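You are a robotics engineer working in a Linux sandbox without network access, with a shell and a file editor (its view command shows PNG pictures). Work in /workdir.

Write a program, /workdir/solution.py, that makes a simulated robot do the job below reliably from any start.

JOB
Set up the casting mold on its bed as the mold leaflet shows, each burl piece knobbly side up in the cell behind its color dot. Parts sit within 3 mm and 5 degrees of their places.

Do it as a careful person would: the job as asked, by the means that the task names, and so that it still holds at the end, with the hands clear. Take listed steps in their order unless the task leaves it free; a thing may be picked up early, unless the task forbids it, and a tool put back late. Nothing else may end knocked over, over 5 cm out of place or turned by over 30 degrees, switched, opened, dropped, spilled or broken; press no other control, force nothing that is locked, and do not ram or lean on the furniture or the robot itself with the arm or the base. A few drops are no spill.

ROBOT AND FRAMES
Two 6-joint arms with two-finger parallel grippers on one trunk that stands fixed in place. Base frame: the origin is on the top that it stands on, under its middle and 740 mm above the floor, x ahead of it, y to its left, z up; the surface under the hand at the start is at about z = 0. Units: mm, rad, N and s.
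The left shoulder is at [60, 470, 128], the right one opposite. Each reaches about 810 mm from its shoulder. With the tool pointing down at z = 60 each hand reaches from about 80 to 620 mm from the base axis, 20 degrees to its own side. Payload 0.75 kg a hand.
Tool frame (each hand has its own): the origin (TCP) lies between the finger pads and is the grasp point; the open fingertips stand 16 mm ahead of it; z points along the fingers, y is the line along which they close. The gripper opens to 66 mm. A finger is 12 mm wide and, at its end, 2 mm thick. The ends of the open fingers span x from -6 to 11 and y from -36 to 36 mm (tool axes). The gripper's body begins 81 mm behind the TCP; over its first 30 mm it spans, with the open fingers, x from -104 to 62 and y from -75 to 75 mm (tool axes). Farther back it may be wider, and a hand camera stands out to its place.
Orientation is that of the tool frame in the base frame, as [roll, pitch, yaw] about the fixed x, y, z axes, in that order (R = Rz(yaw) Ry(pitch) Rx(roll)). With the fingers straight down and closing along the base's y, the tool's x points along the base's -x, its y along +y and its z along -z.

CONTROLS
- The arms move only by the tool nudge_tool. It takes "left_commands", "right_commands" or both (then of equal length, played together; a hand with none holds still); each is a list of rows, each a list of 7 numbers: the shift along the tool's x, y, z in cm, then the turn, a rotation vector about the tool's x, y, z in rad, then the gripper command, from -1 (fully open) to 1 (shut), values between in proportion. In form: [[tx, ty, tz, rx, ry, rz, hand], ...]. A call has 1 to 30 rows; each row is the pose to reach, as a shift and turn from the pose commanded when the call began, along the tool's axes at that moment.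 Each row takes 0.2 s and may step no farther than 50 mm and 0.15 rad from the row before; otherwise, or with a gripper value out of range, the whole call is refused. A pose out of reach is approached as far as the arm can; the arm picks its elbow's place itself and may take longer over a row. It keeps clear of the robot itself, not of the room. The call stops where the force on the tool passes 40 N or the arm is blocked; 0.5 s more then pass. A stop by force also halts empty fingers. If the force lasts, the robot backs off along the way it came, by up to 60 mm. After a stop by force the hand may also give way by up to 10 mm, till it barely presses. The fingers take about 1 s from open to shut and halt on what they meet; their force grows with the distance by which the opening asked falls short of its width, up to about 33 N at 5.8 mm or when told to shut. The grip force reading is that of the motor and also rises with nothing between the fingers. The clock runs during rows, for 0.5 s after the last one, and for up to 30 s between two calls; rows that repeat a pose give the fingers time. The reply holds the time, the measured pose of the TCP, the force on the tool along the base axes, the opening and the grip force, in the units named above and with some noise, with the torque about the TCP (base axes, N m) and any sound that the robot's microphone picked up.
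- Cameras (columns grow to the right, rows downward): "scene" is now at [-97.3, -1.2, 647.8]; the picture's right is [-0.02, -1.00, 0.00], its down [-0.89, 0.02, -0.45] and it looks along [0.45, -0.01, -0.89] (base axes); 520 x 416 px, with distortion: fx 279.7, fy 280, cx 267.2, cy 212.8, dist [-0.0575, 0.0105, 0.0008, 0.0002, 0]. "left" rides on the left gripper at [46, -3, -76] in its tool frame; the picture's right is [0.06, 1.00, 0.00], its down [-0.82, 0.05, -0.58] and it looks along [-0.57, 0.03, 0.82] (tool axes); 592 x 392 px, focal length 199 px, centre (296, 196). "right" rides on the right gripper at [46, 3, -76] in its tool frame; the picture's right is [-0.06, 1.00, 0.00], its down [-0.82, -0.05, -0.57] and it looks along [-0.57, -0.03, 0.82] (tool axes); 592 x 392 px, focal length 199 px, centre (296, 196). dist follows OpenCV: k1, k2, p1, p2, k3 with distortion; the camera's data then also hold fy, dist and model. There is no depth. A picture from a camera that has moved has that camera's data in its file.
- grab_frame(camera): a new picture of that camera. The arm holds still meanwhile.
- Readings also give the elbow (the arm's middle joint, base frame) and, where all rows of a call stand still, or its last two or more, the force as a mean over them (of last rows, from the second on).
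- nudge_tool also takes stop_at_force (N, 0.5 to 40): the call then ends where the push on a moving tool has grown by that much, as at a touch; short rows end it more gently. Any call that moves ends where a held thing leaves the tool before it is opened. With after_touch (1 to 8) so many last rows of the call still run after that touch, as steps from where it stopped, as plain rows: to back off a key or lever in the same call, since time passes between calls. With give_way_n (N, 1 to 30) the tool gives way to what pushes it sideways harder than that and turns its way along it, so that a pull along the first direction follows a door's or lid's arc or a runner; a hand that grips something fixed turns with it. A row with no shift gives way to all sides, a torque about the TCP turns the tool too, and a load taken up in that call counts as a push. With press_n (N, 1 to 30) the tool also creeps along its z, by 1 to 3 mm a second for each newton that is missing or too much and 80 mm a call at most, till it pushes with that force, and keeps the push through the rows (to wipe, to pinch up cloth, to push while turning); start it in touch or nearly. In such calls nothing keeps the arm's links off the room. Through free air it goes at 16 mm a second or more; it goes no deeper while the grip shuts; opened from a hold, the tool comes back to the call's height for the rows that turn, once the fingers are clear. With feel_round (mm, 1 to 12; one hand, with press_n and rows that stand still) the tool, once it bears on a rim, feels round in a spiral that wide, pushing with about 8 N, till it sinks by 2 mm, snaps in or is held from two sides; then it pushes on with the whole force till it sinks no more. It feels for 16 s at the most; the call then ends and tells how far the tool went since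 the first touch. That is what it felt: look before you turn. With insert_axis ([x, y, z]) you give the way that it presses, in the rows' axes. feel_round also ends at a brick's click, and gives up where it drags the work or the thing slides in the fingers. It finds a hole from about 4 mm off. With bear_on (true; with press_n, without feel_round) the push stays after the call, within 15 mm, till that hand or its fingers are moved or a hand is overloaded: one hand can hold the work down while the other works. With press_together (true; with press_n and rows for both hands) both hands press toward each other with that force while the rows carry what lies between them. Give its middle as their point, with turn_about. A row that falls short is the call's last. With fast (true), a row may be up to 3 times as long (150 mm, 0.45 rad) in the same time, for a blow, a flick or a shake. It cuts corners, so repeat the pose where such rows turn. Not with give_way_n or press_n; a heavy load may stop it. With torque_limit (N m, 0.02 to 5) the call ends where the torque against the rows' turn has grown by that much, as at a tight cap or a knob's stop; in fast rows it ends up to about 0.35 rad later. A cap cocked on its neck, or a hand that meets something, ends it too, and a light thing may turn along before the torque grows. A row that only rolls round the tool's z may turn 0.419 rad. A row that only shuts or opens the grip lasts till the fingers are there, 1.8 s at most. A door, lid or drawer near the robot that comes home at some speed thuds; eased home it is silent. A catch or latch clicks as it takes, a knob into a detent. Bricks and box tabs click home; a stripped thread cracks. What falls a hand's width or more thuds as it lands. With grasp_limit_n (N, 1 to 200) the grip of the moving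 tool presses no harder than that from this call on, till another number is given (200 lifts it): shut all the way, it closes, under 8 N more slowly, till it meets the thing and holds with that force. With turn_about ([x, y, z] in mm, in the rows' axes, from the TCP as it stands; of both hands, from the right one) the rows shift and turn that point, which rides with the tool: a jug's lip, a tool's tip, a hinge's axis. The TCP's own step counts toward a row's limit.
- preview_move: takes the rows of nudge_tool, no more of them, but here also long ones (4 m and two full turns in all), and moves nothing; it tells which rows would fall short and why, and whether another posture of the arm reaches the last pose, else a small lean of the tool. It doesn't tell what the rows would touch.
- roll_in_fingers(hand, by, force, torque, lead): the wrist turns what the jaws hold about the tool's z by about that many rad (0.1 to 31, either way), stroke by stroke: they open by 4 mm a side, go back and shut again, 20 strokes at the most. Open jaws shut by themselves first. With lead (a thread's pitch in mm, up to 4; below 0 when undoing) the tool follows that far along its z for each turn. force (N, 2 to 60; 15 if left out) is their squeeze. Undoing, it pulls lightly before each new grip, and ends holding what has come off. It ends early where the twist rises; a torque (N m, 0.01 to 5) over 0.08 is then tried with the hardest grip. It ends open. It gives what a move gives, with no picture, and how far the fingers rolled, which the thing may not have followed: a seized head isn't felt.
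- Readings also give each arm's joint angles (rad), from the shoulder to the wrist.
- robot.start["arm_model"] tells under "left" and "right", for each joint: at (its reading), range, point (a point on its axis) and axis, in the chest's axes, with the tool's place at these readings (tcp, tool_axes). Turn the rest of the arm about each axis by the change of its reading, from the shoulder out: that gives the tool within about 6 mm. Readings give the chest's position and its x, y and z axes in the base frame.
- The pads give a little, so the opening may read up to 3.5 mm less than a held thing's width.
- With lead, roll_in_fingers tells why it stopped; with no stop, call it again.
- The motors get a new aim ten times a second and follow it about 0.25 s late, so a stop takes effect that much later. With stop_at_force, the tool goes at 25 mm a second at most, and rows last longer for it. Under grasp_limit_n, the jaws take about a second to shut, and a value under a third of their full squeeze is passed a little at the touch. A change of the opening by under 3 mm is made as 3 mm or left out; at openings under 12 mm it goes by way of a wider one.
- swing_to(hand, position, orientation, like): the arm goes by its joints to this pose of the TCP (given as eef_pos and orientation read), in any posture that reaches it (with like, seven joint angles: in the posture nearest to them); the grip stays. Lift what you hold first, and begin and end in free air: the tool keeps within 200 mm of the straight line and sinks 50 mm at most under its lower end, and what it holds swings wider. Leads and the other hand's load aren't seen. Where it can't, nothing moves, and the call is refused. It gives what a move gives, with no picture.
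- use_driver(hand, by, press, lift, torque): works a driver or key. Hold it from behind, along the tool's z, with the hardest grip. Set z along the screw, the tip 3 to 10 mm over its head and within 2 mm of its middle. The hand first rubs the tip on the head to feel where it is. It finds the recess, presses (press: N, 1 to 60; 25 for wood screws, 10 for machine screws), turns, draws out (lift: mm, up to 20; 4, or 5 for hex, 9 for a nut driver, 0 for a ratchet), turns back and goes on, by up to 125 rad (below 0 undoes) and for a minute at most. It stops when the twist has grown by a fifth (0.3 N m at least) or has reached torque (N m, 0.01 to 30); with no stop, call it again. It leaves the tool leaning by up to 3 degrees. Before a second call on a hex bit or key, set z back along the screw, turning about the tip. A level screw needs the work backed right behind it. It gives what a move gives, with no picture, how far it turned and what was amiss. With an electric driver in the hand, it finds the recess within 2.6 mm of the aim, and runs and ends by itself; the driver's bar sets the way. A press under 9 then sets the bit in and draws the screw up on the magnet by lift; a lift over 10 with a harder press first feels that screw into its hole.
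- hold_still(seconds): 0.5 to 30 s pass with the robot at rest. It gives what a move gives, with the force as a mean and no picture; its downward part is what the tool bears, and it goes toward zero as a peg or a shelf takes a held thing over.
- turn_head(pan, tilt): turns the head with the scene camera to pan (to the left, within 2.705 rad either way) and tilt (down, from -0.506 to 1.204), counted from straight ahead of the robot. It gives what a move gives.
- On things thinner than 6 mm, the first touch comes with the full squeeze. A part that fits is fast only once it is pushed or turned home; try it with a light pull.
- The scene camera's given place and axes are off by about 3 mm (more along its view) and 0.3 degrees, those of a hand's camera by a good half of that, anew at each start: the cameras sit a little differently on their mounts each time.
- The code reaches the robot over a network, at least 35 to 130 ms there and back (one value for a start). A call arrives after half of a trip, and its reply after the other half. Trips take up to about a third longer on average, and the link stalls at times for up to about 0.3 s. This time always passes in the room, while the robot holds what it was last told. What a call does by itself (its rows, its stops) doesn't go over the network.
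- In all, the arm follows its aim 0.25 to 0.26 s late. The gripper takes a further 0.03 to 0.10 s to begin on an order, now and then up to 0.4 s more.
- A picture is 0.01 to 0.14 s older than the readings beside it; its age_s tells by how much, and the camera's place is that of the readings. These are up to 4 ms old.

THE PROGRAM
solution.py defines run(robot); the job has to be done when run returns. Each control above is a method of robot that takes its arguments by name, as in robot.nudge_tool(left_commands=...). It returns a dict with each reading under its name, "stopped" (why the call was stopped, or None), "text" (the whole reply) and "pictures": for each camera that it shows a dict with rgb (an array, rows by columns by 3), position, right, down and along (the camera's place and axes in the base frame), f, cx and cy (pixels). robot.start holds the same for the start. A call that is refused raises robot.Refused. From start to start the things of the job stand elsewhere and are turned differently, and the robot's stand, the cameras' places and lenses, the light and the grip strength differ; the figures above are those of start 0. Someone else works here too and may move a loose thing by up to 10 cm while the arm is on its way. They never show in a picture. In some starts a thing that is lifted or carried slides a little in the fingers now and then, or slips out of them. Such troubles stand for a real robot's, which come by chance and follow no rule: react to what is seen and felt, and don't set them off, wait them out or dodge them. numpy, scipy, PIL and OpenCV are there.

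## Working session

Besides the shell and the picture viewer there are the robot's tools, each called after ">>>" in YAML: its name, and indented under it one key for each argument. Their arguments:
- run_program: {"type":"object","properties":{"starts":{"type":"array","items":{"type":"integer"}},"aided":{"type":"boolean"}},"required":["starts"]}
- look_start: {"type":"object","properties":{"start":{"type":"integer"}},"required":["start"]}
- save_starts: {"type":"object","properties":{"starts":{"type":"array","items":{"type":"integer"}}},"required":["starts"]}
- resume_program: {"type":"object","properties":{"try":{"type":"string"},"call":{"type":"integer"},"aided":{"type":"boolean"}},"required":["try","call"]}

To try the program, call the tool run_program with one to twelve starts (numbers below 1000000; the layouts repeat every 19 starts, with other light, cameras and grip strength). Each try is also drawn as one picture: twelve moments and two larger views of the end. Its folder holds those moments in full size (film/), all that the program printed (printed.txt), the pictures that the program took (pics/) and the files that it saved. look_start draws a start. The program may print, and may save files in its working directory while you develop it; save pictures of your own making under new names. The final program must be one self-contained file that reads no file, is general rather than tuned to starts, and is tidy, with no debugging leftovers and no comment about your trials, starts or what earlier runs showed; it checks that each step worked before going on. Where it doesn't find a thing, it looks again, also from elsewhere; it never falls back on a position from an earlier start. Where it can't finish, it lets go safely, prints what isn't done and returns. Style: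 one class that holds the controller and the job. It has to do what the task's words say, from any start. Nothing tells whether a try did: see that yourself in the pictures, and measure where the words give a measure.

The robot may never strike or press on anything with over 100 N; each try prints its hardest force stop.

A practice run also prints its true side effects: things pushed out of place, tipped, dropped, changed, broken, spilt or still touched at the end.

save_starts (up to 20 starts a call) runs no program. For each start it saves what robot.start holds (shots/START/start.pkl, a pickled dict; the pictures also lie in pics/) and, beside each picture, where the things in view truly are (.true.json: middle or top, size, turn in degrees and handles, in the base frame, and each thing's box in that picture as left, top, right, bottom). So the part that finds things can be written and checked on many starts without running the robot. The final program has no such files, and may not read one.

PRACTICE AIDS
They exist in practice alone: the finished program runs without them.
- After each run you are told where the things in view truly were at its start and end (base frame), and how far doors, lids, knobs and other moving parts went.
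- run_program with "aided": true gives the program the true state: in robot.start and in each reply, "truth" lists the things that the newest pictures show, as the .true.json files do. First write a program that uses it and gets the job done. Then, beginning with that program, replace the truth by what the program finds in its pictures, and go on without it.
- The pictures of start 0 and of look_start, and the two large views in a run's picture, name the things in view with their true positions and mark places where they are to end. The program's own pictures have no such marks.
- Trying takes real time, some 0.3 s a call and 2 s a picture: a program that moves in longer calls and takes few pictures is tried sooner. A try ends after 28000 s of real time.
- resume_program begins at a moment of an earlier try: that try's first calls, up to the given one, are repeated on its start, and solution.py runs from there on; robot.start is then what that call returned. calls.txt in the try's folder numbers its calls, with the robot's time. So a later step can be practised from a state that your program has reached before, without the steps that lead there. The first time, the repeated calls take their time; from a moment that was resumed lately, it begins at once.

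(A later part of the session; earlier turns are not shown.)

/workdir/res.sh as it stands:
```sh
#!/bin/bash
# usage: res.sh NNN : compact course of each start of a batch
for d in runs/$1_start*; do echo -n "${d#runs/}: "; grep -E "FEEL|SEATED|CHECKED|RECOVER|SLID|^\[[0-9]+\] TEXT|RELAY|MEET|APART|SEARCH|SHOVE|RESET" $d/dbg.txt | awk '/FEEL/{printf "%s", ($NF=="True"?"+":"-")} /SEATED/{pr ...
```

```bash
cd /workdir && cat src/c_job.py | sed -n 830,1300p
```

```text
        if not self.descend(arm, np.eye(4), start, 0, stride=3):
            raise Trouble(f'the fingers met something at the {part.shape.kind}')
        for waypoint in self.path(arm, start, end, 12):
            self.go(arm, waypoint, stride=4)
        place = middle_of(part)
        self.survey()
        for other in self.bodies():
            if other.shape is part.shape and np.linalg.norm(middle_of(other) - place) < 12:
                self.lose(other, f'the {part.shape.kind} does not slide')
        return True

    def back_off(self, arm, gap):
        """Open the fingers and draw them back along their length."""
        arm.held = None
        self.set_gap(arm, gap)
        self.go(arm, arm.tool @ shift(z=-50), stride=6)

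    def hand_over(self, giver):
        """Pass a fallen part to the other hand, which then holds it a quarter turn more upright."""
        part = giver.held
        taker, = (arm for arm in self.arms if arm is not giver)
        frame, grasp = self.meeting(giver, taker)
        self.travel(giver, frame @ inverse(giver.hold), within=6)
        frame = part.pose
        for back, doubt in ((70, 1), (45, .5)):
            view = self.look_from(taker, frame @ grasp.tool @ shift(z=-back), 4)
            fit = self.fit_part(view, part, frame, spread(doubt * np.repeat([5, .05], 3)))
            if fit.share < .35:
                raise Trouble(f'the {part.shape.kind} is not seen in the other hand')
            frame = fit.pose
        self.reach(taker, frame @ grasp.tool @ shift(z=-35), within=3)
        self.reach(taker, frame @ grasp.tool, within=3, tries=2, stride=6)
        self.grip(taker, part, frame, grasp)
        self.back_off(giver, FULL_GAP)
        return taker

    def put_aside(self, arm):
        """Set the held part on a free spot, in the way that it rests best under the hand."""
        part = arm.held
        spots = self.free_spots(part, rest_of(DOWN @ arm.hold), 80)
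        costs = [self.strain(arm, spot @ inverse(arm.hold)) + rank / 8
                 + self.crowding(raised(spot, 4) @ inverse(arm.hold), arm.gap + 14, part)
                 for rank, spot in enumerate(spots)]
        if not np.isfinite(costs).any():
            raise Trouble(f'there is no free spot for the {part.shape.kind}')
        self.stand_down(arm, spots[np.argmin(costs)])

    def set_down_here(self, arm):
        """As a last resort, lower what is held till it bears on whatever is under it."""
        if arm.held:
            self.descend(arm, np.eye(4), raised(arm.tool, -self.lowest(arm, arm.tool)), 0, stride=4)
            self.let_go(arm, 14)

    def let_go(self, arm, margin):
        """Stop pushing, so that the hand will not spring; open a little and draw it straight up."""
        track = arm.tool
        if self.load(arm) >= TOUCH:
            arm.heading = np.zeros(6)
            self.go(arm, track)
        arm.held = None
        self.set_gap(arm, min(arm.gap + margin, FULL_GAP))
        self.go(arm, raised(track, 18), stride=4)
        self.go(arm, raised(track, 45), stride=8)

    def steer(self, arm, hold, goal, sink):
        """One step of a frame that rides on the tool: sideways toward the goal, and down."""
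        now = arm.tool @ hold
        error = offset(goal, now)
        step = .7 * error * (np.abs(error) > (.3, .3, 0, .008, .008, .003))
        step[2] = -sink
        self.creep(arm, step, pivot=now[:3, 3])

    @staticmethod
    def load(arm):
        """How much harder the arm pushes down than it takes to sink through free air."""
        return arm.push - np.median(arm.drags[-7:])

    def descend(self, arm, hold, goal, height, stride=2):
        """Steer a frame on the tool down to a height over the goal. False if it meets something."""
        for _ in range(50):
            left = offset(arm.tool @ hold, goal)[2] - height
            if left < .6:
                return True
            if self.load(arm) > PRESS:
                break
            before = arm.tool[2, 3]
            self.steer(arm, hold, goal, min(left, stride))
            if before - arm.tool[2, 3] > .6 * stride:
                arm.drags.append(arm.push)
        return False

    def settle(self, arm, force):
        """Lower the held part the last bit, till it bears on something with this force."""
        for _ in range(14):
            if self.load(arm) < force:
                self.creep(arm, (0, 0, -1, 0, 0, 0))

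    def aim(self, seat, goal):
        """Where a part has to go, given where the walls stand in their grooves."""
        if seat.shape is WALL:
            return goal @ shift(y=-.5)
        walls = [wall.part.pose for wall in self.seats[:2]]
        x = carry(inverse(self.bed.pose), goal[:3, 3])[0]
        near, far = carry(walls[0], (x, 0, 44)), carry(walls[1], (-x, 0, 44))
        across = carry(inverse(goal), far)[:2] - carry(inverse(goal), near)[:2]
        middle = np.r_[(near + far)[:2] / 2, goal[2, 3]]
        return pose(middle, goal[:3, :3]) @ turn(z=np.arctan(across[1] / across[0]))

    def measure_walls(self, view):
        for seat in filled(self.seats[:2]):
            prior = spread((.3, .3, .15, .004, .001, .002), seat.pose)
            fit = self.fit_part(view, seat.part, seat.part.pose, prior)
            if fit.matched > 40 and fit.share > .5:
                seat.part.pose = fit.pose

    def splay(self, view):
        """By how much the tops of the two walls are pushed apart."""
        total = 0
        for seat in filled(self.seats[:2]):
            priors = [spread((.3, .3, .15, tilt, .001, .002), seat.pose) for tilt in (.004, .06)]
            fit = self.fit_twice(view, seat.part, seat.part.pose, priors, pivot=seat.pose[:3, 3])
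            total -= carry(inverse(seat.part.pose) @ fit.pose, (0, 0, WALL_HEIGHT))[1]
        return total

    def sight(self, arm):
        """Measure the held part and the walls in one picture. True if the held part is seen."""
        view = self.look(arm)
        self.measure_walls(view)
        return self.measure_held(arm, view)

    def tap_along(self, arm, edge, rim, slide, beyond):
        """Tap a leaning part along the rim that it bears on, till it is in line or sinks.

        Friction holds it while it bears, and also while it is pushed against a side. So it is
        moved between taps, and along each axis only as far as needed. A shallow seat's depth
        is no proof of having sunk while the part is well out of line.
        """
        def error():
            return offset(np.eye(4), inverse(rim) @ arm.tool @ edge)

        def in_base(twist):
            return np.kron(np.eye(2), rim[:3, :3]) @ twist
        first, asked = error()[:2], np.zeros(2)
        for _ in range(14):
            self.settle(arm, TOUCH)
            way = error()
            spare = asked - (first - way[:2])
            due = (way[:2] * slide + beyond > .2) & (spare * slide < 5)
            sunk = way[2] > 3 and (arm.held.shape is DIVIDER or (way[:2] * slide < 1.2).all())
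            if sunk or not (due * slide).any():
                break
            step = np.where(slide, due * slide, .6 * way[:2] * (np.abs(spare) < 3))
            asked += step
            self.creep(arm, (0, 0, self.load(arm) / 3 + 2, 0, 0, 0),
                       in_base(np.r_[step, 0, 0, 0, .6 * way[5]]), np.zeros(6),
                       (0, 0, -2, 0, 0, 0), pivot=rim[:3, 3])
        self.creep(arm, in_base(np.r_[np.clip(spare, -1.5, 1.5) - spare, 0, 0, 0, 0]))

    def feel_in(self, arm, seat, nominal, beyond, aside):
        """Lean the held part so that a lower edge dips into its seat; line it up and right it."""
        leg = YOKE_LEG if seat.shape is YOKE else 0
        slide = min(slides_at(seat, nominal), key=lambda slide: np.linalg.norm(
            wrist_of(arm.shoulder, nominal @ leaning(seat.shape, slide) @ inverse(arm.hold))))

        def edge():
            return arm.hold @ shift(z=leg)

        def rim():
            return raised(self.aim(seat, nominal), seat.depth + leg) @ shift(aside * (not slide[0]))

        def entry():
            return rim() @ shift(*-1.8 * slide) @ leaning(seat.shape, slide)
        self.travel(arm, raised(entry(), leg + 30) @ inverse(edge()))
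        self.sight(arm)
        self.reach(arm, raised(entry(), leg + 22) @ inverse(edge()), within=2.5)
        self.descend(arm, edge(), entry(), leg + 12)
        if not self.sight(arm) or not self.descend(arm, edge(), entry(), 1.5, stride=1.5):
            return False
        self.tap_along(arm, edge(), rim(), slide, beyond)
        for share in (.6, .3, 0, 0):
            self.steer(arm, edge(), rim() @ shift(*.3 * slide) @ leaning(seat.shape, share * slide),
                       np.clip((PRESS - self.load(arm)) / 3, 0, 1.8))
        if offset(rim(), arm.tool @ edge())[2] < 3.5:
            self.settle(arm, PRESS)
        return offset(rim(), arm.tool @ edge())[2] > 3

    def bring_home(self, arm, seat, nominal):
        """Lower a part that has entered its seat. A divider beside its slots splays the walls."""
        if seat.shape is DIVIDER:
            self.descend(arm, arm.hold, self.aim(seat, nominal), seat.depth - 13, stride=3)
            if self.splay(self.look(arm)) > MOST_SPLAY:
                return False
        for _ in range(3):
            goal = self.aim(seat, nominal)
            self.descend(arm, arm.hold, goal, 2, stride=3)
            self.settle(arm, 2 * TOUCH)
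            if offset(arm.held.pose, goal)[2] < HOME[seat.shape.kind]:
                return True
            self.creep(arm, (0, 0, self.load(arm) / 3 + 1, 0, 0, 0))
            self.sight(arm)
        return False

    def insert(self, arm, seat, nominal):
        """Bring the held part into its seat, varying the aim a little from try to try."""
        for aim in ((0, 0), (.4, 0), (0, .9), (0, -.9), (.8, 0), (-.3, 0), (.4, 1.5), (.4, -1.5)):
            if self.feel_in(arm, seat, nominal, *aim) and self.bring_home(arm, seat, nominal):
                return self.let_go(arm, 7 if seat.shape is YOKE else 14)
            self.withdraw(arm, nominal[2, 3] + seat.depth + 4 + YOKE_LEG * (seat.shape is YOKE))
            self.go(arm, raised(arm.tool, 30), stride=8)
        raise Trouble(f'the {seat.name} does not go in')

    def withdraw(self, arm, height):
        """Draw the held part straight up till its foot is at this height, without side pressure."""
        track = arm.held.pose
        for _ in range(25):
            if arm.held.pose[2, 3] < height:
                self.steer(arm, arm.hold, track, -3)

    def lay_in(self, arm, seat, nominal):
        """Lower a burl piece into its cell as far as the fingers fit beside it, and let it sink."""
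        self.travel(arm, raised(nominal, seat.depth + 22) @ inverse(arm.hold))
        self.sight(arm)
        goal = self.aim(seat, nominal)
        self.reach(arm, raised(goal, seat.depth + 14) @ inverse(arm.hold), within=2.5)
        self.descend(arm, arm.hold, goal, seat.depth + 7)
        self.sight(arm)
        self.hover_at(arm, goal, max(seat.depth - CELL_REACH - tip_height(inverse(arm.hold)), 0))
        if offset(arm.held.pose, goal)[2] > seat.depth - 15:
            raise Trouble(f'the {seat.name} does not go in')
        self.let_go(arm, CELL_OPENING)

    def hover_at(self, arm, goal, height):
        """Lower the held part to about this height, stopping where it is right over its goal."""
        for spare in (2.4, 1.2, 0):
            self.descend(arm, arm.hold, goal, height + spare, stride=1.8)
            if np.hypot(*offset(arm.held.pose, goal)[:2]) < .7:
                return

    def centre(self, arm, part, seat):
        """Measure a burl piece in its cell from above, and set it anew till it is in the middle."""
        for tries_left in reversed(range(5)):
            view = self.look_from(arm, self.overhead(arm, seat), 8)
            level = spread((1, 1, .01, 1e-4, 1e-4, 1e-4))
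            bed = align(view, [self.bed], self.bodies(), seat.pose[:3, 3], level)
            goal = pose(bed.twist[:3]) @ place_in(seat, part)
            part.pose = self.fit_part(view, part, goal, spread((2, 2, .1, .002, .002, .04))).pose
            part.pose = by_outline(view, part)
            along, across, *_, yaw = offset(inverse(goal) @ part.pose, np.eye(4))
            seat.miss = np.hypot(along, across)
            if seat.miss < CENTRED and abs(yaw) < .05 or abs(along) > 4 or not tries_left:
                return
            holder = self.pinch(part, goal)
            if holder:
                arm = holder
                self.go(arm, raised(arm.tool, 8), stride=4)
                self.hover_at(arm, goal, 0)
                self.let_go(arm, CELL_OPENING)

    def pinch(self, part, goal):
        """Grip a burl piece near this pose in a cell. Gives the arm, or None without room."""
        grasps = self.grasps(part.shape, rest_of(part.pose), shared=False)
        costs = self.put_costs(part, grasps, raised(goal, 12)) + [grasp.cost for grasp in grasps]
        plan = self.cheapest([(costs, part, None, goal)], grasps)
        if not np.isfinite(plan.cost):
            return None
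        along, across, _ = carry(inverse(goal), part.pose[:3, 3])
        arm, tool = plan.arm, goal @ shift(.7 * along, across) @ plan.grasp.tool
        tool = raised(tool, GROOVE_FLOOR + WALL_HEIGHT - CELL_REACH - tip_height(tool))
        self.look_from(arm, raised(tool, 30), 2.5)
        self.set_gap(arm, plan.grasp.width + CELL_OPENING)
        self.descend(arm, np.eye(4), tool, 0)
        if offset(arm.tool, tool)[2] > 2:
            self.let_go(arm, 0)
            return None
        self.grip(arm, part, part.pose, plan.grasp)
        return arm

    def overhead(self, arm, seat):
        """A pose from which the hand's camera looks straight down into a seat."""
        def cost(tool):
            turning = np.linalg.norm(offset(tool, arm.tool)[3:])
            return self.effort(arm, tool, FULL_GAP, None) + 2 * turning
        camera = pose(CAMERA_MOUNT[arm.name][:3, 3])
        return min((raised(seat.pose, 165) @ turn(z=yaw) @ turn(y=.17) @ DOWN @ inverse(camera)
                    for yaw in np.arange(8) * PI / 4), key=cost)

    def stand_down(self, arm, spot):
        """Set the held part on the table."""
        self.travel(arm, raised(spot, 30) @ inverse(arm.hold))
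        self.measure_held(arm, self.look(arm))
        self.reach(arm, raised(spot, 15) @ inverse(arm.hold), within=2.5)
        self.descend(arm, arm.hold, spot, 3, stride=3)
        self.settle(arm, TOUCH)
        part = arm.held
        self.let_go(arm, 14)
        part.pose = pose(part.pose[:3, 3] * (1, 1, 0) + (0, 0, spot[2, 3]), spot[:3, :3])

    def is_askew(self, view, part, seat):
        """Whether the picture shows a divider beside its slots, or a part's end on the rim."""
        if part.shape.kind in ('divider', 'burl'):
            return part.shape is DIVIDER and self.splay(view) > MOST_SPLAY
        goal = place_in(seat, part)
        pitch = seat.depth / (WALL.size[0] if part.shape is WALL else 2 * WALL_Y)
        prior = spread((.7, .6, .2, .005, .002, .7 / part.shape.size[0]), goal)
        propped = [raised(goal, seat.depth / 2) @ about_middle(part.shape, turn(y=side * pitch))
                   for side in (1, -1)]
        level, *rivals = (self.fit_part(view, part, each, prior).share for each in [goal] + propped)
        return max(rivals) > max(level + .04, .55)

    def is_seated(self, view, part, seat):
        """Whether the picture shows the part in this seat. One that is new there gets its pose."""
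        goal = place_in(seat, part)
        burl = part.shape.kind == 'burl'
        sigmas = ([(2, 2, .1, .002, .002, .04), (3, 3, 4, .1, .1, .04)] if burl else
                  [(.7, .7, .2, .005, .003, .01), (1.5, 1.5, 3, .03, .02, .02)])
        priors = [spread(each, goal) for each in sigmas]
        fit = self.fit_twice(view, part, goal, priors, lowest=goal[2, 3] - 1.5)
        error = offset(fit.pose, goal)
        if burl:
            others = [body for body in self.bodies() if body is not part]
            placed = (hue_share(view, Record(shape=part.shape, pose=fit.pose), others) > .6
                      and error[2] < 8 and tilt_of(fit.pose) < .3)
        else:
            placed = np.linalg.norm(error[:3]) < 3 and np.linalg.norm(error[3:]) < .07
        seated = placed and fit.share > .55 and fit.matched > 12
        if seated and not part.seat:
            part.pose = fit.pose
        return seated

    # -------------------------------------------------------------- the job, step by step

    def missing(self):
        return [part for part in self.parts if part.pose is None]

    def confirm(self, arm, part, seat):
        """Look at a part from one or two places, and count it as seated if it is."""
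        burl, spots = part.shape.kind == 'burl', [self.beside(arm, arm.tool), arm.tool]
        for spot in reversed(spots) if burl else spots:
            view = self.look_from(arm, spot, 8)
            if self.is_askew(view, part, seat):
                break
            if self.is_seated(view, part, seat):
                if burl:
                    self.centre(arm, part, seat)
                seat.part, part.seat = part, seat
                return True
        return False

    def advance(self, parts, seats):
        """Look at the handiest of these parts, and move it on unless it is in a seat already."""
        plan = self.plan(parts, seats)
        arm, part = self.inspect(plan), plan.part
        seat = self.seat_near(part)
        if not (seat and self.confirm(arm, part, seat)):
            self.move(part, seats)

    def move(self, part, seats):
        """Bring a part into one of these seats, or a step nearer to that; without seats, aside."""
        plan = self.plan([part], seats)
        failures = sum(np.linalg.norm(place - middle_of(part)) < 12 for place in self.failed_picks)
        if failures > 1 or not np.isfinite(plan.cost):
            self.failed_picks = []
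            if self.on_bed(part.shape, part.pose) and (self.lift_out(part) or self.take_apart()):
                return
            if not self.seat_near(part) and self.shove(part):
                return
        if not np.isfinite(plan.cost):
            self.lose(part, f'there is no way to move the {part.shape.kind}')
        arm, seat = plan.arm, plan.seat
        self.failed_picks.append(middle_of(part))
        grasp = self.take(arm, part, plan.grasp)
        self.failed_picks.pop()
        if seat:
            (self.lay_in if part.shape.kind == 'burl' else self.insert)(arm, seat, plan.goal)
            if not self.confirm(arm, part, seat):
                raise Trouble(f'the {seat.name} is not in its seat')
        elif plan.goal is not None:
            self.stand_down(arm, plan.goal)
        elif grasp.shared:
            self.put_aside(self.hand_over(arm))
        else:
            self.put_aside(arm)
            self.survey()

    def lift_out(self, part):
        """Put aside a burl piece that stands in a cell. False if it is not to be had so."""
        _, aside, height = carry(inverse(self.bed.pose), middle_of(part))
        if part.shape.kind != 'burl' or abs(aside) > 4 or height > BED_TOP + 19:
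            return False
        arm = self.pinch(part, pose(-aside * self.bed.pose[:3, 1]) @ part.pose)
        if arm:
            unseat(part)
            self.withdraw(arm, GROOVE_FLOOR + WALL_HEIGHT)
            self.put_aside(arm)
        return bool(arm)

    def take_apart(self):
        """Put aside the last seated part that the fingers can get at. False if there is none."""
        for part in [seat.part for seat in filled(self.seats)][::-1]:
            if np.isfinite(self.plan([part], []).cost):
                unseat(part)
                self.move(part, [])
                return True
            if self.lift_out(part):
                return True
        return False

    def next_step(self, due):
        """Fill this seat or a like one, once no part is lost or astray on the bed, or in early.

        Parts that are only a little out of their seats lock one another, so the last goes first.
        """
        loose = [part for part in self.parts if part.seat is None and part.pose is not None]
        strays = [part for part in loose if self.on_bed(part.shape, part.pose)]
        wanted = [part for part in loose if part.shape is due.shape]
        early = any(STAGES.index(seat.shape.kind) > STAGES.index(due.shape.kind)
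                    for seat in filled(self.seats))
        self.spilt &= bool(self.missing())
        if strays:
            self.advance([part for part in strays if not self.seat_near(part)] or strays[-1:], [])
        elif self.spilt or not wanted:
            self.search()
        elif not (early and self.take_apart()):
            self.advance(wanted, [seat for seat in self.seats
                                  if seat.shape is due.shape and not seat.part])

    def check_mold(self):
        """Look the mold over. A part that no view shows in its seat is loose, or missing."""
        doubtful = filled(self.seats)
        for spot, arm in product(((-20, 50, 125, 0, 0), (10, 0, 125, -60, 10)), self.arms):
            if doubtful:
                view = self.look_from(arm, self.viewpoint(arm, *spot), 15)
                doubtful = [seat for seat in doubtful if not self.is_seated(view, seat.part, seat)]
        for part in [seat.part for seat in doubtful]:
            unseat(part)
            if not self.identify(view, part):
                part.pose = None
        if doubtful:
            raise Trouble('out of place: ' + ', '.join(seat.name for seat in doubtful))

    def free_hands(self):
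        """Draw empty hands away from whatever they are at, and set down what is still held."""
        for arm in self.arms:
            if self.bed and distances([arm.tool[:3, 3] * (1, 1, 0)], self.bed)[0] < 50:
                self.spilt = True
            if arm.held and arm.gap < arm.width - 4:
                arm.held.pose = arm.held = None
            if not arm.held and not arm.parked:
                self.back_off(arm, min(max(arm.gap + 4, 20), FULL_GAP))
        for arm in self.arms:
            if arm.held:
                self.withdraw(arm, GROOVE_FLOOR + WALL_HEIGHT)
                self.put_aside(arm)

    def work(self):
        """Take stock, and do what is left of the job in the leaflet's order."""
        if self.troubles:
            self.free_hands()
        self.survey()
        for arm in self.arms[::-1]:
            if not arm.learnt:
                self.learn_arm(arm)
        self.check_mold()
        for _ in range(4 * len(self.seats)):
            empty = [seat for seat in self.seats if seat.part is None]
            if not empty:
                return self.check_mold()
            self.next_step(empty[0])
        raise Trouble('the job does not get on')

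    def run(self):
```

```bash
cd /workdir && cat src/c_job.py | sed -n 1300,1400p; ./res.sh 071; grep -n "yoke" runs/071_start159/dbg.txt | cut -c1-200 | head -80
```

```text
    def run(self):
        while self.troubles < PATIENCE:
            try:
                self.work()
                break
            except SETBACKS as trouble:
                print('Trouble:', trouble)
                self.troubles += 1
        self.finish()

    def finish(self):
        """Let go safely, take the hands away and tell what is not done."""
        steps = [self.free_hands] * 2 if self.troubles == PATIENCE else []
        steps += [partial(*call) for call in product((self.set_down_here, self.park), self.arms)]
        for step in steps:
            try:
                step()
            except SETBACKS as trouble:
                print('Trouble:', trouble)
        missing = [seat.name for seat in self.seats if seat.part is None or seat.miss > TOLERANCE]
        if missing or not self.seats:
            print('Not done:', ', '.join(missing) or 'the whole mold')
        else:
            print('The mold is set up.')


def run(robot):
    MoldSetter(robot).run()
071_start149: +nw +fw TR[228] down ~????R[280] meet down +nw +d1 +d4 +d3 +d2 down ~bb reset ob pb +ly +ry 
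071_start150: +nw +fw +d2 +d4 +d3 +d1 bb reset ob pb +ly +ry ?
071_start151: +nw +fw +d4 +d3 +d2 down ~~+d1 bb ob R[677] pb reset +R[858] ly +ry 
071_start152: +nw +fw +d4 +d3 +d2 down +d1 down bb ob reset pb +ly +ry 
071_start153: +nw +fw +d4 ~+d3 +d2 +d1 bb ob pb reset +ly +ry 
071_start154: +nw +fw +d4 +d3 +d2 down ~+d1 down bb ob pb +ly +ry 
071_start155: +nw +fw +d4 +d3 +d2 down +d1 down bb R[627] ob reset pb reset +ly +ry 
071_start156: +nw +fw +d4 +d3 +d2 +d1 bb ob reset pb +ly +ry 
071_start157: ~+nw +fw +d4 +d3 +d2 +d1 down bb ob reset pb +ly +ry 
071_start158: +nw +fw +d4 +d3 +d2 ~+d1 bb reset down ob pb +ly +ry 
071_start159: +nw ~+fw +d4 +d3 +d2 +d1 bb ~ob pb +ly --------R[1361] down +ry 
071_start160: +fw -~+nw +d4 +d3 +d2 +d1 bb ob pb +ly down +ry 
1:[4 5s] survey [307.41 -47.38] [('wall', ([194, -39, 23], 1)), ('wall', ([157, 200, 23], 1)), ('divider', ([218, -375, 24], 1)), ('divider', ([238, -336, 24], 1)), ('divider', ([278, -258, 24], 1)), 
629:[696 1076s] plan yoke [442. 259.] left left yoke cost 16 lean 20 w 13.6 0.5s
631:[700 1086s]   ident yoke True 4 ['98/115', '146/233', '117/213'] [ 2.42  3.18 -0.06  0.08  0.04 -0.77] z -0.1 up [ 0.04 -0.08 57.3 ]
632:[700 1086s] plan yoke [444. 262.] left left yoke cost 16 lean 20 w 13.6 0.4s
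634:[702 1088s]   ident yoke True 2 ['152/174', '88/210'] [-0.1   0.14  0.15  0.01 -0.04  0.18] z 0.1 up [-0.   -0.09 57.3 ]
645:[717 1110s]   held yoke ['164/186', '169/186'] change [0.1 0.1 0.1] 
652:[723 1117s]   held yoke ['171/186', '173/186'] change [-0.5  0.3 -0.2] 
694:[762 1186s] FEEL left yoke (0, 0) True
699:[772 1197s]   ASKEW left yoke False ['0.65', '0.51', '0.65']
700:[772 1197s] SEATED left yoke True ['128/196', '129/198']  [-0.46 -0.42 -0.13 -0.1  -0.05  0.4 ]
701:[772 1197s] plan yoke [422. 131.] right right yoke cost 53 lean 30 w 13.6 0.3s
703:[777 1208s]   ident yoke True 4 ['169/174', '117/203', '107/207'] [ 1.34  2.19  0.18  0.04 -0.11  0.74] z 0.2 up [-0.11 -0.04 57.3 ]
704:[777 1208s] plan yoke [423. 133.] right right yoke cost 54 lean 30 w 13.6 0.3s
706:[780 1210s]   ident yoke True 2 ['169/174', '91/198'] [-0.17 -0.3   0.01 -0.04  0.03  0.01] z 0.2 up [-0.07  0.   57.3 ]
715:[793 1230s]   held yoke ['158/186', '169/186'] change [-0.  -0.4 -0.3] 
723:[800 1238s]   held yoke ['167/186', '173/186'] change [ 0.4 -0.1  0.2] 
765:[839 1306s] FEEL right yoke (0, 0) False
785:[860 1336s]   held yoke ['165/186', '166/186'] change [-0.3  0.1 -0.1] 
793:[867 1345s]   held yoke ['172/186', '173/186'] change [ 0.5 -0.3  0.3] 
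846:[917 1437s] FEEL right yoke (0.4, 0) False
866:[937 1466s]   held yoke ['168/186', '167/186'] change [-1.2  0.  -0.8] 
874:[944 1475s]   held yoke ['167/186', '172/186'] change [-0.4 -0.1 -0.4] 
917:[984 1545s] FEEL right yoke (0, 0.9) False
937:[1004 1574s]   held yoke ['169/186', '172/186'] change [-0.3 -0.1 -0.4] 
946:[1012 1584s]   held yoke ['165/186', '173/186'] change [-0.2  0.  -0.1] 
991:[1054 1661s] FEEL right yoke (0, -0.9) False
1010:[1073 1689s]   held yoke ['169/186', '170/186'] change [-0.5 -0.3 -0.7] 
1018:[1080 1698s]   held yoke ['166/186', '171/186'] change [-0.2  0.2 -0.1] 
1070:[1129 1791s] FEEL right yoke (0.8, 0) False
1090:[1149 1820s]   held yoke ['169/186', '170/186'] change [-0.2 -0.2 -0.3] 
1097:[1155 1828s]   held yoke ['167/186', '174/186'] change [-0.2 -0.1 -0.2] 
1137:[1192 1893s] FEEL right yoke (-0.3, 0) False
1156:[1211 1920s]   held yoke ['164/186', '165/186'] change [-0.4 -0.3 -0.6] 
1164:[1218 1930s]   held yoke ['164/186', '172/186'] change [-0.4 -0.2 -0.4] 
1218:[1269 2026s] FEEL right yoke (0.4, 1.5) False
1238:[1289 2055s]   held yoke ['169/186', '170/186'] change [-0.4 -0.3 -0.5] 
1247:[1297 2066s]   held yoke ['167/186', '174/186'] change [-0.1  0.1 -0.1] 
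1296:[1343 2151s] FEEL right yoke (0.4, -1.5) False
1315:[1361 2179s] RECOVER the right yoke does not go in 
1319:[1365 2187s]   held yoke ['172/186', '173/186'] change [-0.5  0.4  0.1] 
1328:[1381 2212s] survey [307.41 -47.38] [('yoke', ([145, -12, 20], 1))]
1339:[1384 2217s] CHECKED left yoke True ['101/147', '131/192']  [-0.46 -0.42 -0.13 -0.1  -0.05  0.4 ]
1340:[1384 2217s] plan yoke [145. -12.] right right yoke cost 16 lean 30 w 13.6 0.3s
1342:[1389 2230s]   ident yoke True 4 ['135/143', '78/138', '75/180'] [-2.05  0.15  0.12 -0.08 -0.07 -0.03] z 0.1 up [-0.07  0.08 57.3 ]
1343:[1389 2230s] plan yoke [142. -11.] right right yoke cost 16 lean 30 w 13.6 0.2s
1345:[1392 2233s]   ident yoke True 2 ['152/167', '73/198'] [ 0.15 -0.24  0.06  0.04 -0.08 -0.02] z 0.2 up [-0.15  0.04 57.3 ]
1356:[1407 2257s]   held yoke ['166/186', '169/186'] change [ 0.1 -0.4  0.1] 
1363:[1413 2265s]   held yoke ['169/186', '172/186'] change [-0.7  0.4 -0.5] 
1414:[1461 2355s] FEEL right yoke (0, 0) True
1417:[1469 2363s]   ASKEW right yoke False ['0.89', '0.70', '0.71']
1418:[1469 2363s] SEATED right yoke True ['162/182', '162/182']  [-0.09 -0.23 -0.04 -0.21 -0.   -0.21]
1429:[1473 2372s] CHECKED left yoke True ['116/164', '120/150']  [-0.46 -0.42 -0.13 -0.1  -0.05  0.4 ]
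1430:[1473 2372s] CHECKED right yoke True ['105/123', '107/125']  [-0.09 -0.23 -0.04 -0.21 -0.   -0.21]
```

```bash
cd /workdir && cat hooks.py | head -200
```

```text
# ================================================================== DEV HOOKS
import sys as _sys, pickle as _pk, time as _tm, os as _os, traceback as _tb
np.set_printoptions(precision=2, suppress=True, linewidth=200)
_DEG = np.array([1, 1, 1, 57.3, 57.3, 57.3])
_f = None
def _log(*a):
    global _f
    if _f is None: _f = open('dbg.txt', 'w')
    print(*a, file=_f, flush=True)
class _Rec:
    def __init__(s, robot):
        s._r = robot; s.start = robot.start; s.Refused = robot.Refused; s.log = []; s.n = 0; s.truth = None; s.t = 0
    def __getattr__(s, name):
        def call(**kw):
            s.n += 1
            r = getattr(s._r, name)(**kw); s.log.append((name, kw, r)); s.truth = r.get('truth', s.truth); s.t = r.get('time', s.t)
            if r.get('stopped') or 'sound' in r.get('text', '').lower() or 'short' in r.get('text', '').lower(): _log(f'[{s.n}] TEXT', r['text'][:330].replace('\n', ' | '))
            return r
        return call
def _overlay(view, bodies, name):
    im = cv2.resize(view.image[..., ::-1].clip(0, 255).astype(np.uint8), None, fx=2, fy=2, interpolation=cv2.INTER_CUBIC)
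    for b in bodies:
        for u in visible_edges(view, [b], bodies).pixels:
            cv2.circle(im, tuple(((u + .5) * 32 - 8).astype(int)), 12, (0, 0, 255) if b.shape is not YOKE else (255, 255, 0), -1, cv2.LINE_AA, 4)
    cv2.drawContours(im, [c * 2 for c in cv2.findContours(np.uint8(view.clear < .5), cv2.RETR_LIST, cv2.CHAIN_APPROX_NONE)[0]], -1, (0, 160, 160), 1)
    _os.makedirs('dbg', exist_ok=True); cv2.imwrite(f'dbg/{name}.jpg', im, [cv2.IMWRITE_JPEG_QUALITY, 88])
_align = align
_last = []
def align(*a, **k):
    f = _align(*a, **k); _last.append(f); return f
class _Dev(MoldSetter):
    def p(s, *a): _log(f'[{s.robot.n} {s.robot.t:.0f}s]', *a)
    def survey(s, *a, **k):
        r = super().survey(*a, **k); _overlay(s.scene, s.bodies(), f'{s.robot.n:04d}_scene')
        s.p('survey', s.bed.pose[:2, 3], [(q.shape.kind, None if q.pose is None else (carry(q.pose, q.shape.middle).round().astype(int).tolist(), round(q.pose[2, 2]))) for q in s.parts if q.seat is None]); return r
    def look(s, arm, *a, **k):
        s.view = None
        try: return super().look(arm, *a, **k)
        finally: _overlay(s.view, s.bodies(), f'{s.robot.n:04d}_{arm.name}')
    def calibrate(s, arm, view):
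        s.view = view; ok = super().calibrate(arm, view); f = _last[-1]
        s.p('  cal', arm.name, bool(ok), f'{f.matched:.0f}/{f.expected}', f.twist * _DEG); return ok
    def measure_held(s, arm, view):
        h = arm.hold; n = len(_last)
        try: return super().measure_held(arm, view)
        finally: _overlay(view, s.bodies(), f'{s.robot.n:04d}_{arm.name}'); ch = offset(arm.hold, h) * _DEG; s.p('  held' if np.abs(ch).max() < 2 else '  SLID', arm.held.shape.kind, [f'{f.matched:.0f}/{f.expected}' for f in _last[n:]], 'change', ch[::2].round(1), s.true_err(arm.held))
    def identify(s, view, part, *a, **k):
        h = part.pose; n = len(_last); ok = super().identify(view, part, *a, **k)
        s.p('  ident', part.shape.kind, ok, len(_last) - n, [f'{f.matched:.0f}/{f.expected}' for f in sorted(_last[n:], key=lambda f: f.expected / 2 - f.matched)[:3]], offset(part.pose, h) * _DEG, 'z %.1f up' % part.pose[2, 3], part.pose[:3, 2] * 57.3)
        _overlay(view, s.bodies(), f'{s.robot.n:04d}_id'); return ok
    def plan(s, *a, **k):
        t = _tm.process_time(); q = super().plan(*a, **k)
        s.p('plan', q.part.shape.kind, q.part.pose[:2, 3].round(), q.arm.name, q.seat.name if q.seat else 'FALLEN' if q.goal is None else q.goal[:2, 3], 'cost %.0f' % q.cost, 'lean %.0f' % np.degrees(np.arcsin(-q.grasp.tool[2, 0])), 'w', q.grasp.width, '%.1fs' % (_tm.process_time() - t)); return q
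    def creep(s, arm, *tw, **k):
        twist = np.sum(tw, 0)
        try: super().creep(arm, *tw, **k)
        finally:
            e = offset(inverse(s.ref) @ arm.held.pose, np.eye(4)) * _DEG if arm.held and getattr(s, 'ref', None) is not None else offset(arm.tool, s.tgoal) * _DEG
            s.p('    creep', *('%.1f' % v for v in twist * _DEG), '->', *('%.1f' % v for v in e), 'load %.1f' % s.load(arm))
    def descend(s, arm, hold, goal, *a, **k):
        s.tgoal = goal @ inverse(hold); s.p('   descend', a, k); return super().descend(arm, hold, goal, *a, **k)
    def feel_in(s, arm, seat, nominal, *a):
        s.ref = s.aim(seat, nominal); r = super().feel_in(arm, seat, nominal, *a); s.p('FEEL', seat.name, a, r); return r
    def stand_down(s, arm, spot, *a): s.p('RELAY', spot[:2, 3]); s.ref = spot; super().stand_down(arm, spot, *a)
    def let_go(s, arm, *a): s.tgoal = arm.tool; super().let_go(arm, *a)
    def withdraw(s, *a): s.p('withdraw'); super().withdraw(*a)
    def take(s, *a):
        g = super().take(*a); s.ref = None; return g
    def _unused(s, *a):
        super().take(*a); s.ref = None
    def tap_along(s, arm, *a):
        e = lambda: ' '.join('%.1f' % v for v in offset(inverse(s.ref) @ arm.held.pose, np.eye(4)) * _DEG)
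        n = s.robot.n; e0 = e(); super().tap_along(arm, *a); s.p('  TAP', s.robot.n - n, 'calls', e0, '=>', e())
    def true_err(s, part):
        if not s.robot.truth or part is None: return ''
        mid = carry(part.pose, part.shape.middle)
        c = [t for t in s.robot.truth if part.shape.kind in t['name'] and 'holder' not in t['name'] and 'centre' in t]
        if not c: return ''
        t = min(c, key=lambda t: np.linalg.norm(np.array(t['centre']) - mid))
        return 'truth-est %s tilt %s (%.0f)' % ((np.array(t['centre']) - mid).round(1), t.get('tilt'), np.degrees(np.arccos(min(part.pose[2, 2], 1))))
    def aim(s, seat, nominal):
        s.ref = super().aim(seat, nominal); return s.ref
    def work(s):
        s.ref = None
        try: return super().work()
        except Exception as t: s.p("RECOVER", t, "" if isinstance(t, Trouble) else _tb.format_exc()); raise
    def splay(s, view):
        r = super().splay(view); s.p('  SPLAY %.1f' % r, [f'{f.matched:.0f}/{f.expected}' for f in _last[-4:]]); return r
    def meeting(s, giver, taker):
        t = _tm.process_time(); f, g = super().meeting(giver, taker); s.p('MEET', giver.name, f[:3, 3].round(), 'grasp', g.tool[:3, 3].round(), g.width, '%.1fs' % (_tm.process_time() - t)); s.ref = None; s.meet = 2; return f, g
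    def fit_part(s, view, part, *a, **k):
        f = super().fit_part(view, part, *a, **k)
        if getattr(s, 'meet', 0):
            s.meet -= 1; s.p('  taker sees', f'{f.matched:.0f}/{f.expected}', f.twist * _DEG); _overlay(view, [Record(shape=part.shape, pose=f.pose)], f'{s.robot.n:04d}_meet')
        return f
    def grip(s, arm, part, frame, grasp):
        try: super().grip(arm, part, frame, grasp)
        finally: s.p('  grip', arm.name, arm.gap, 'of', grasp.width, (offset(arm.tool, frame @ grasp.tool) * _DEG).round(1))
    def is_seated(s, view, part, seat, *a, **k):
        ok = super().is_seated(view, part, seat, *a, **k)
        s.p('CHECKED' if part.seat else 'SEATED', seat.name, ok, [f'{f.matched:.0f}/{f.expected}' for f in _last[-2:]], '' if part.shape.kind != 'burl' else '%.2f' % hue_share(view, part, s.bodies()), min((offset(inverse(g) @ part.pose, np.eye(4)) * _DEG for g in alike(part.shape, seat.pose)), key=np.linalg.norm))
        _overlay(view, s.bodies(), f'{s.robot.n:04d}_seat'); return ok
def run(robot):
    cv2.setNumThreads(1); r = _Rec(robot); job = _Dev(r)
    try: job.run()
    finally:
        _pk.dump((r.start, r.log), open('log.pkl', 'wb')); print('cpu %.0f calls %d' % (_tm.process_time(), r.n))
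_shove = MoldSetter.shove
def _dev_shove(s, part):
    s.p('SHOVE', part.shape.kind, middle_of(part).round()); s.ref = None; r = _shove(s, part); s.p('SHOVED', r); return r
_Dev.shove = _dev_shove
_askew = MoldSetter.is_askew
def _dev_askew(s, view, part, seat):
    r = _askew(s, view, part, seat)
    if part.shape.kind in ('wall', 'yoke'): s.p('  ASKEW', seat.name, r, ['%.2f' % f.share for f in _last[-3:]])
    return r
_Dev.is_askew = _dev_askew
_apart = MoldSetter.take_apart
def _dev_apart(s):
    s.p('APART'); r = _apart(s); s.p('APARTED', r); return r
_Dev.take_apart = _dev_apart
_search = MoldSetter.search
def _dev_search(s):
    s.p('SEARCH', [q.shape.kind for q in s.missing()]); m = s.missing(); _search(s); s.p('SEARCHED', [None if q.pose is None else (middle_of(q).round().tolist(), round(q.pose[2, 2])) for q in m])
_Dev.search = _dev_search
def _true_off(s, seat):
    t = [t for t in s.robot.truth or [] if t['name'] == seat.name]
    if not t: return ''
    y = {'b': 38, 'o': 0, 'p': -38}[seat.name[0]]; c = t[0]['centre']
    return 'true %d %d %d' % ((c[0] - 10 + 25) % 50 - 25, (c[1] - y + 25) % 50 - 25, (t[0]['yaw'] + 180) % 180 - 90)
_centre, _pinch, _lift = MoldSetter.centre, MoldSetter.pinch, MoldSetter.lift_out
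def _dev_centre(s, arm, part, seat):
    _centre(s, arm, part, seat); s.p('CENTRED', seat.name[:3], '%.1f' % seat.miss, (offset(part.pose, place_in(seat, part)) * _DEG)[[0, 1, 5]].round(1), _true_off(s, seat))
def _dev_pinch(s, part, goal):
    s.p('RESET', (offset(part.pose, goal) * _DEG)[[0, 1, 5]].round(1)); s.ref = goal; r = _pinch(s, part, goal); s.p('PINCHED', r and r.name); return r
def _dev_lift(s, part):
    r = _lift(s, part); s.p('LIFTOUT', part.shape.kind, r); return r
_Dev.centre, _Dev.pinch, _Dev.lift_out = _dev_centre, _dev_pinch, _dev_lift
```

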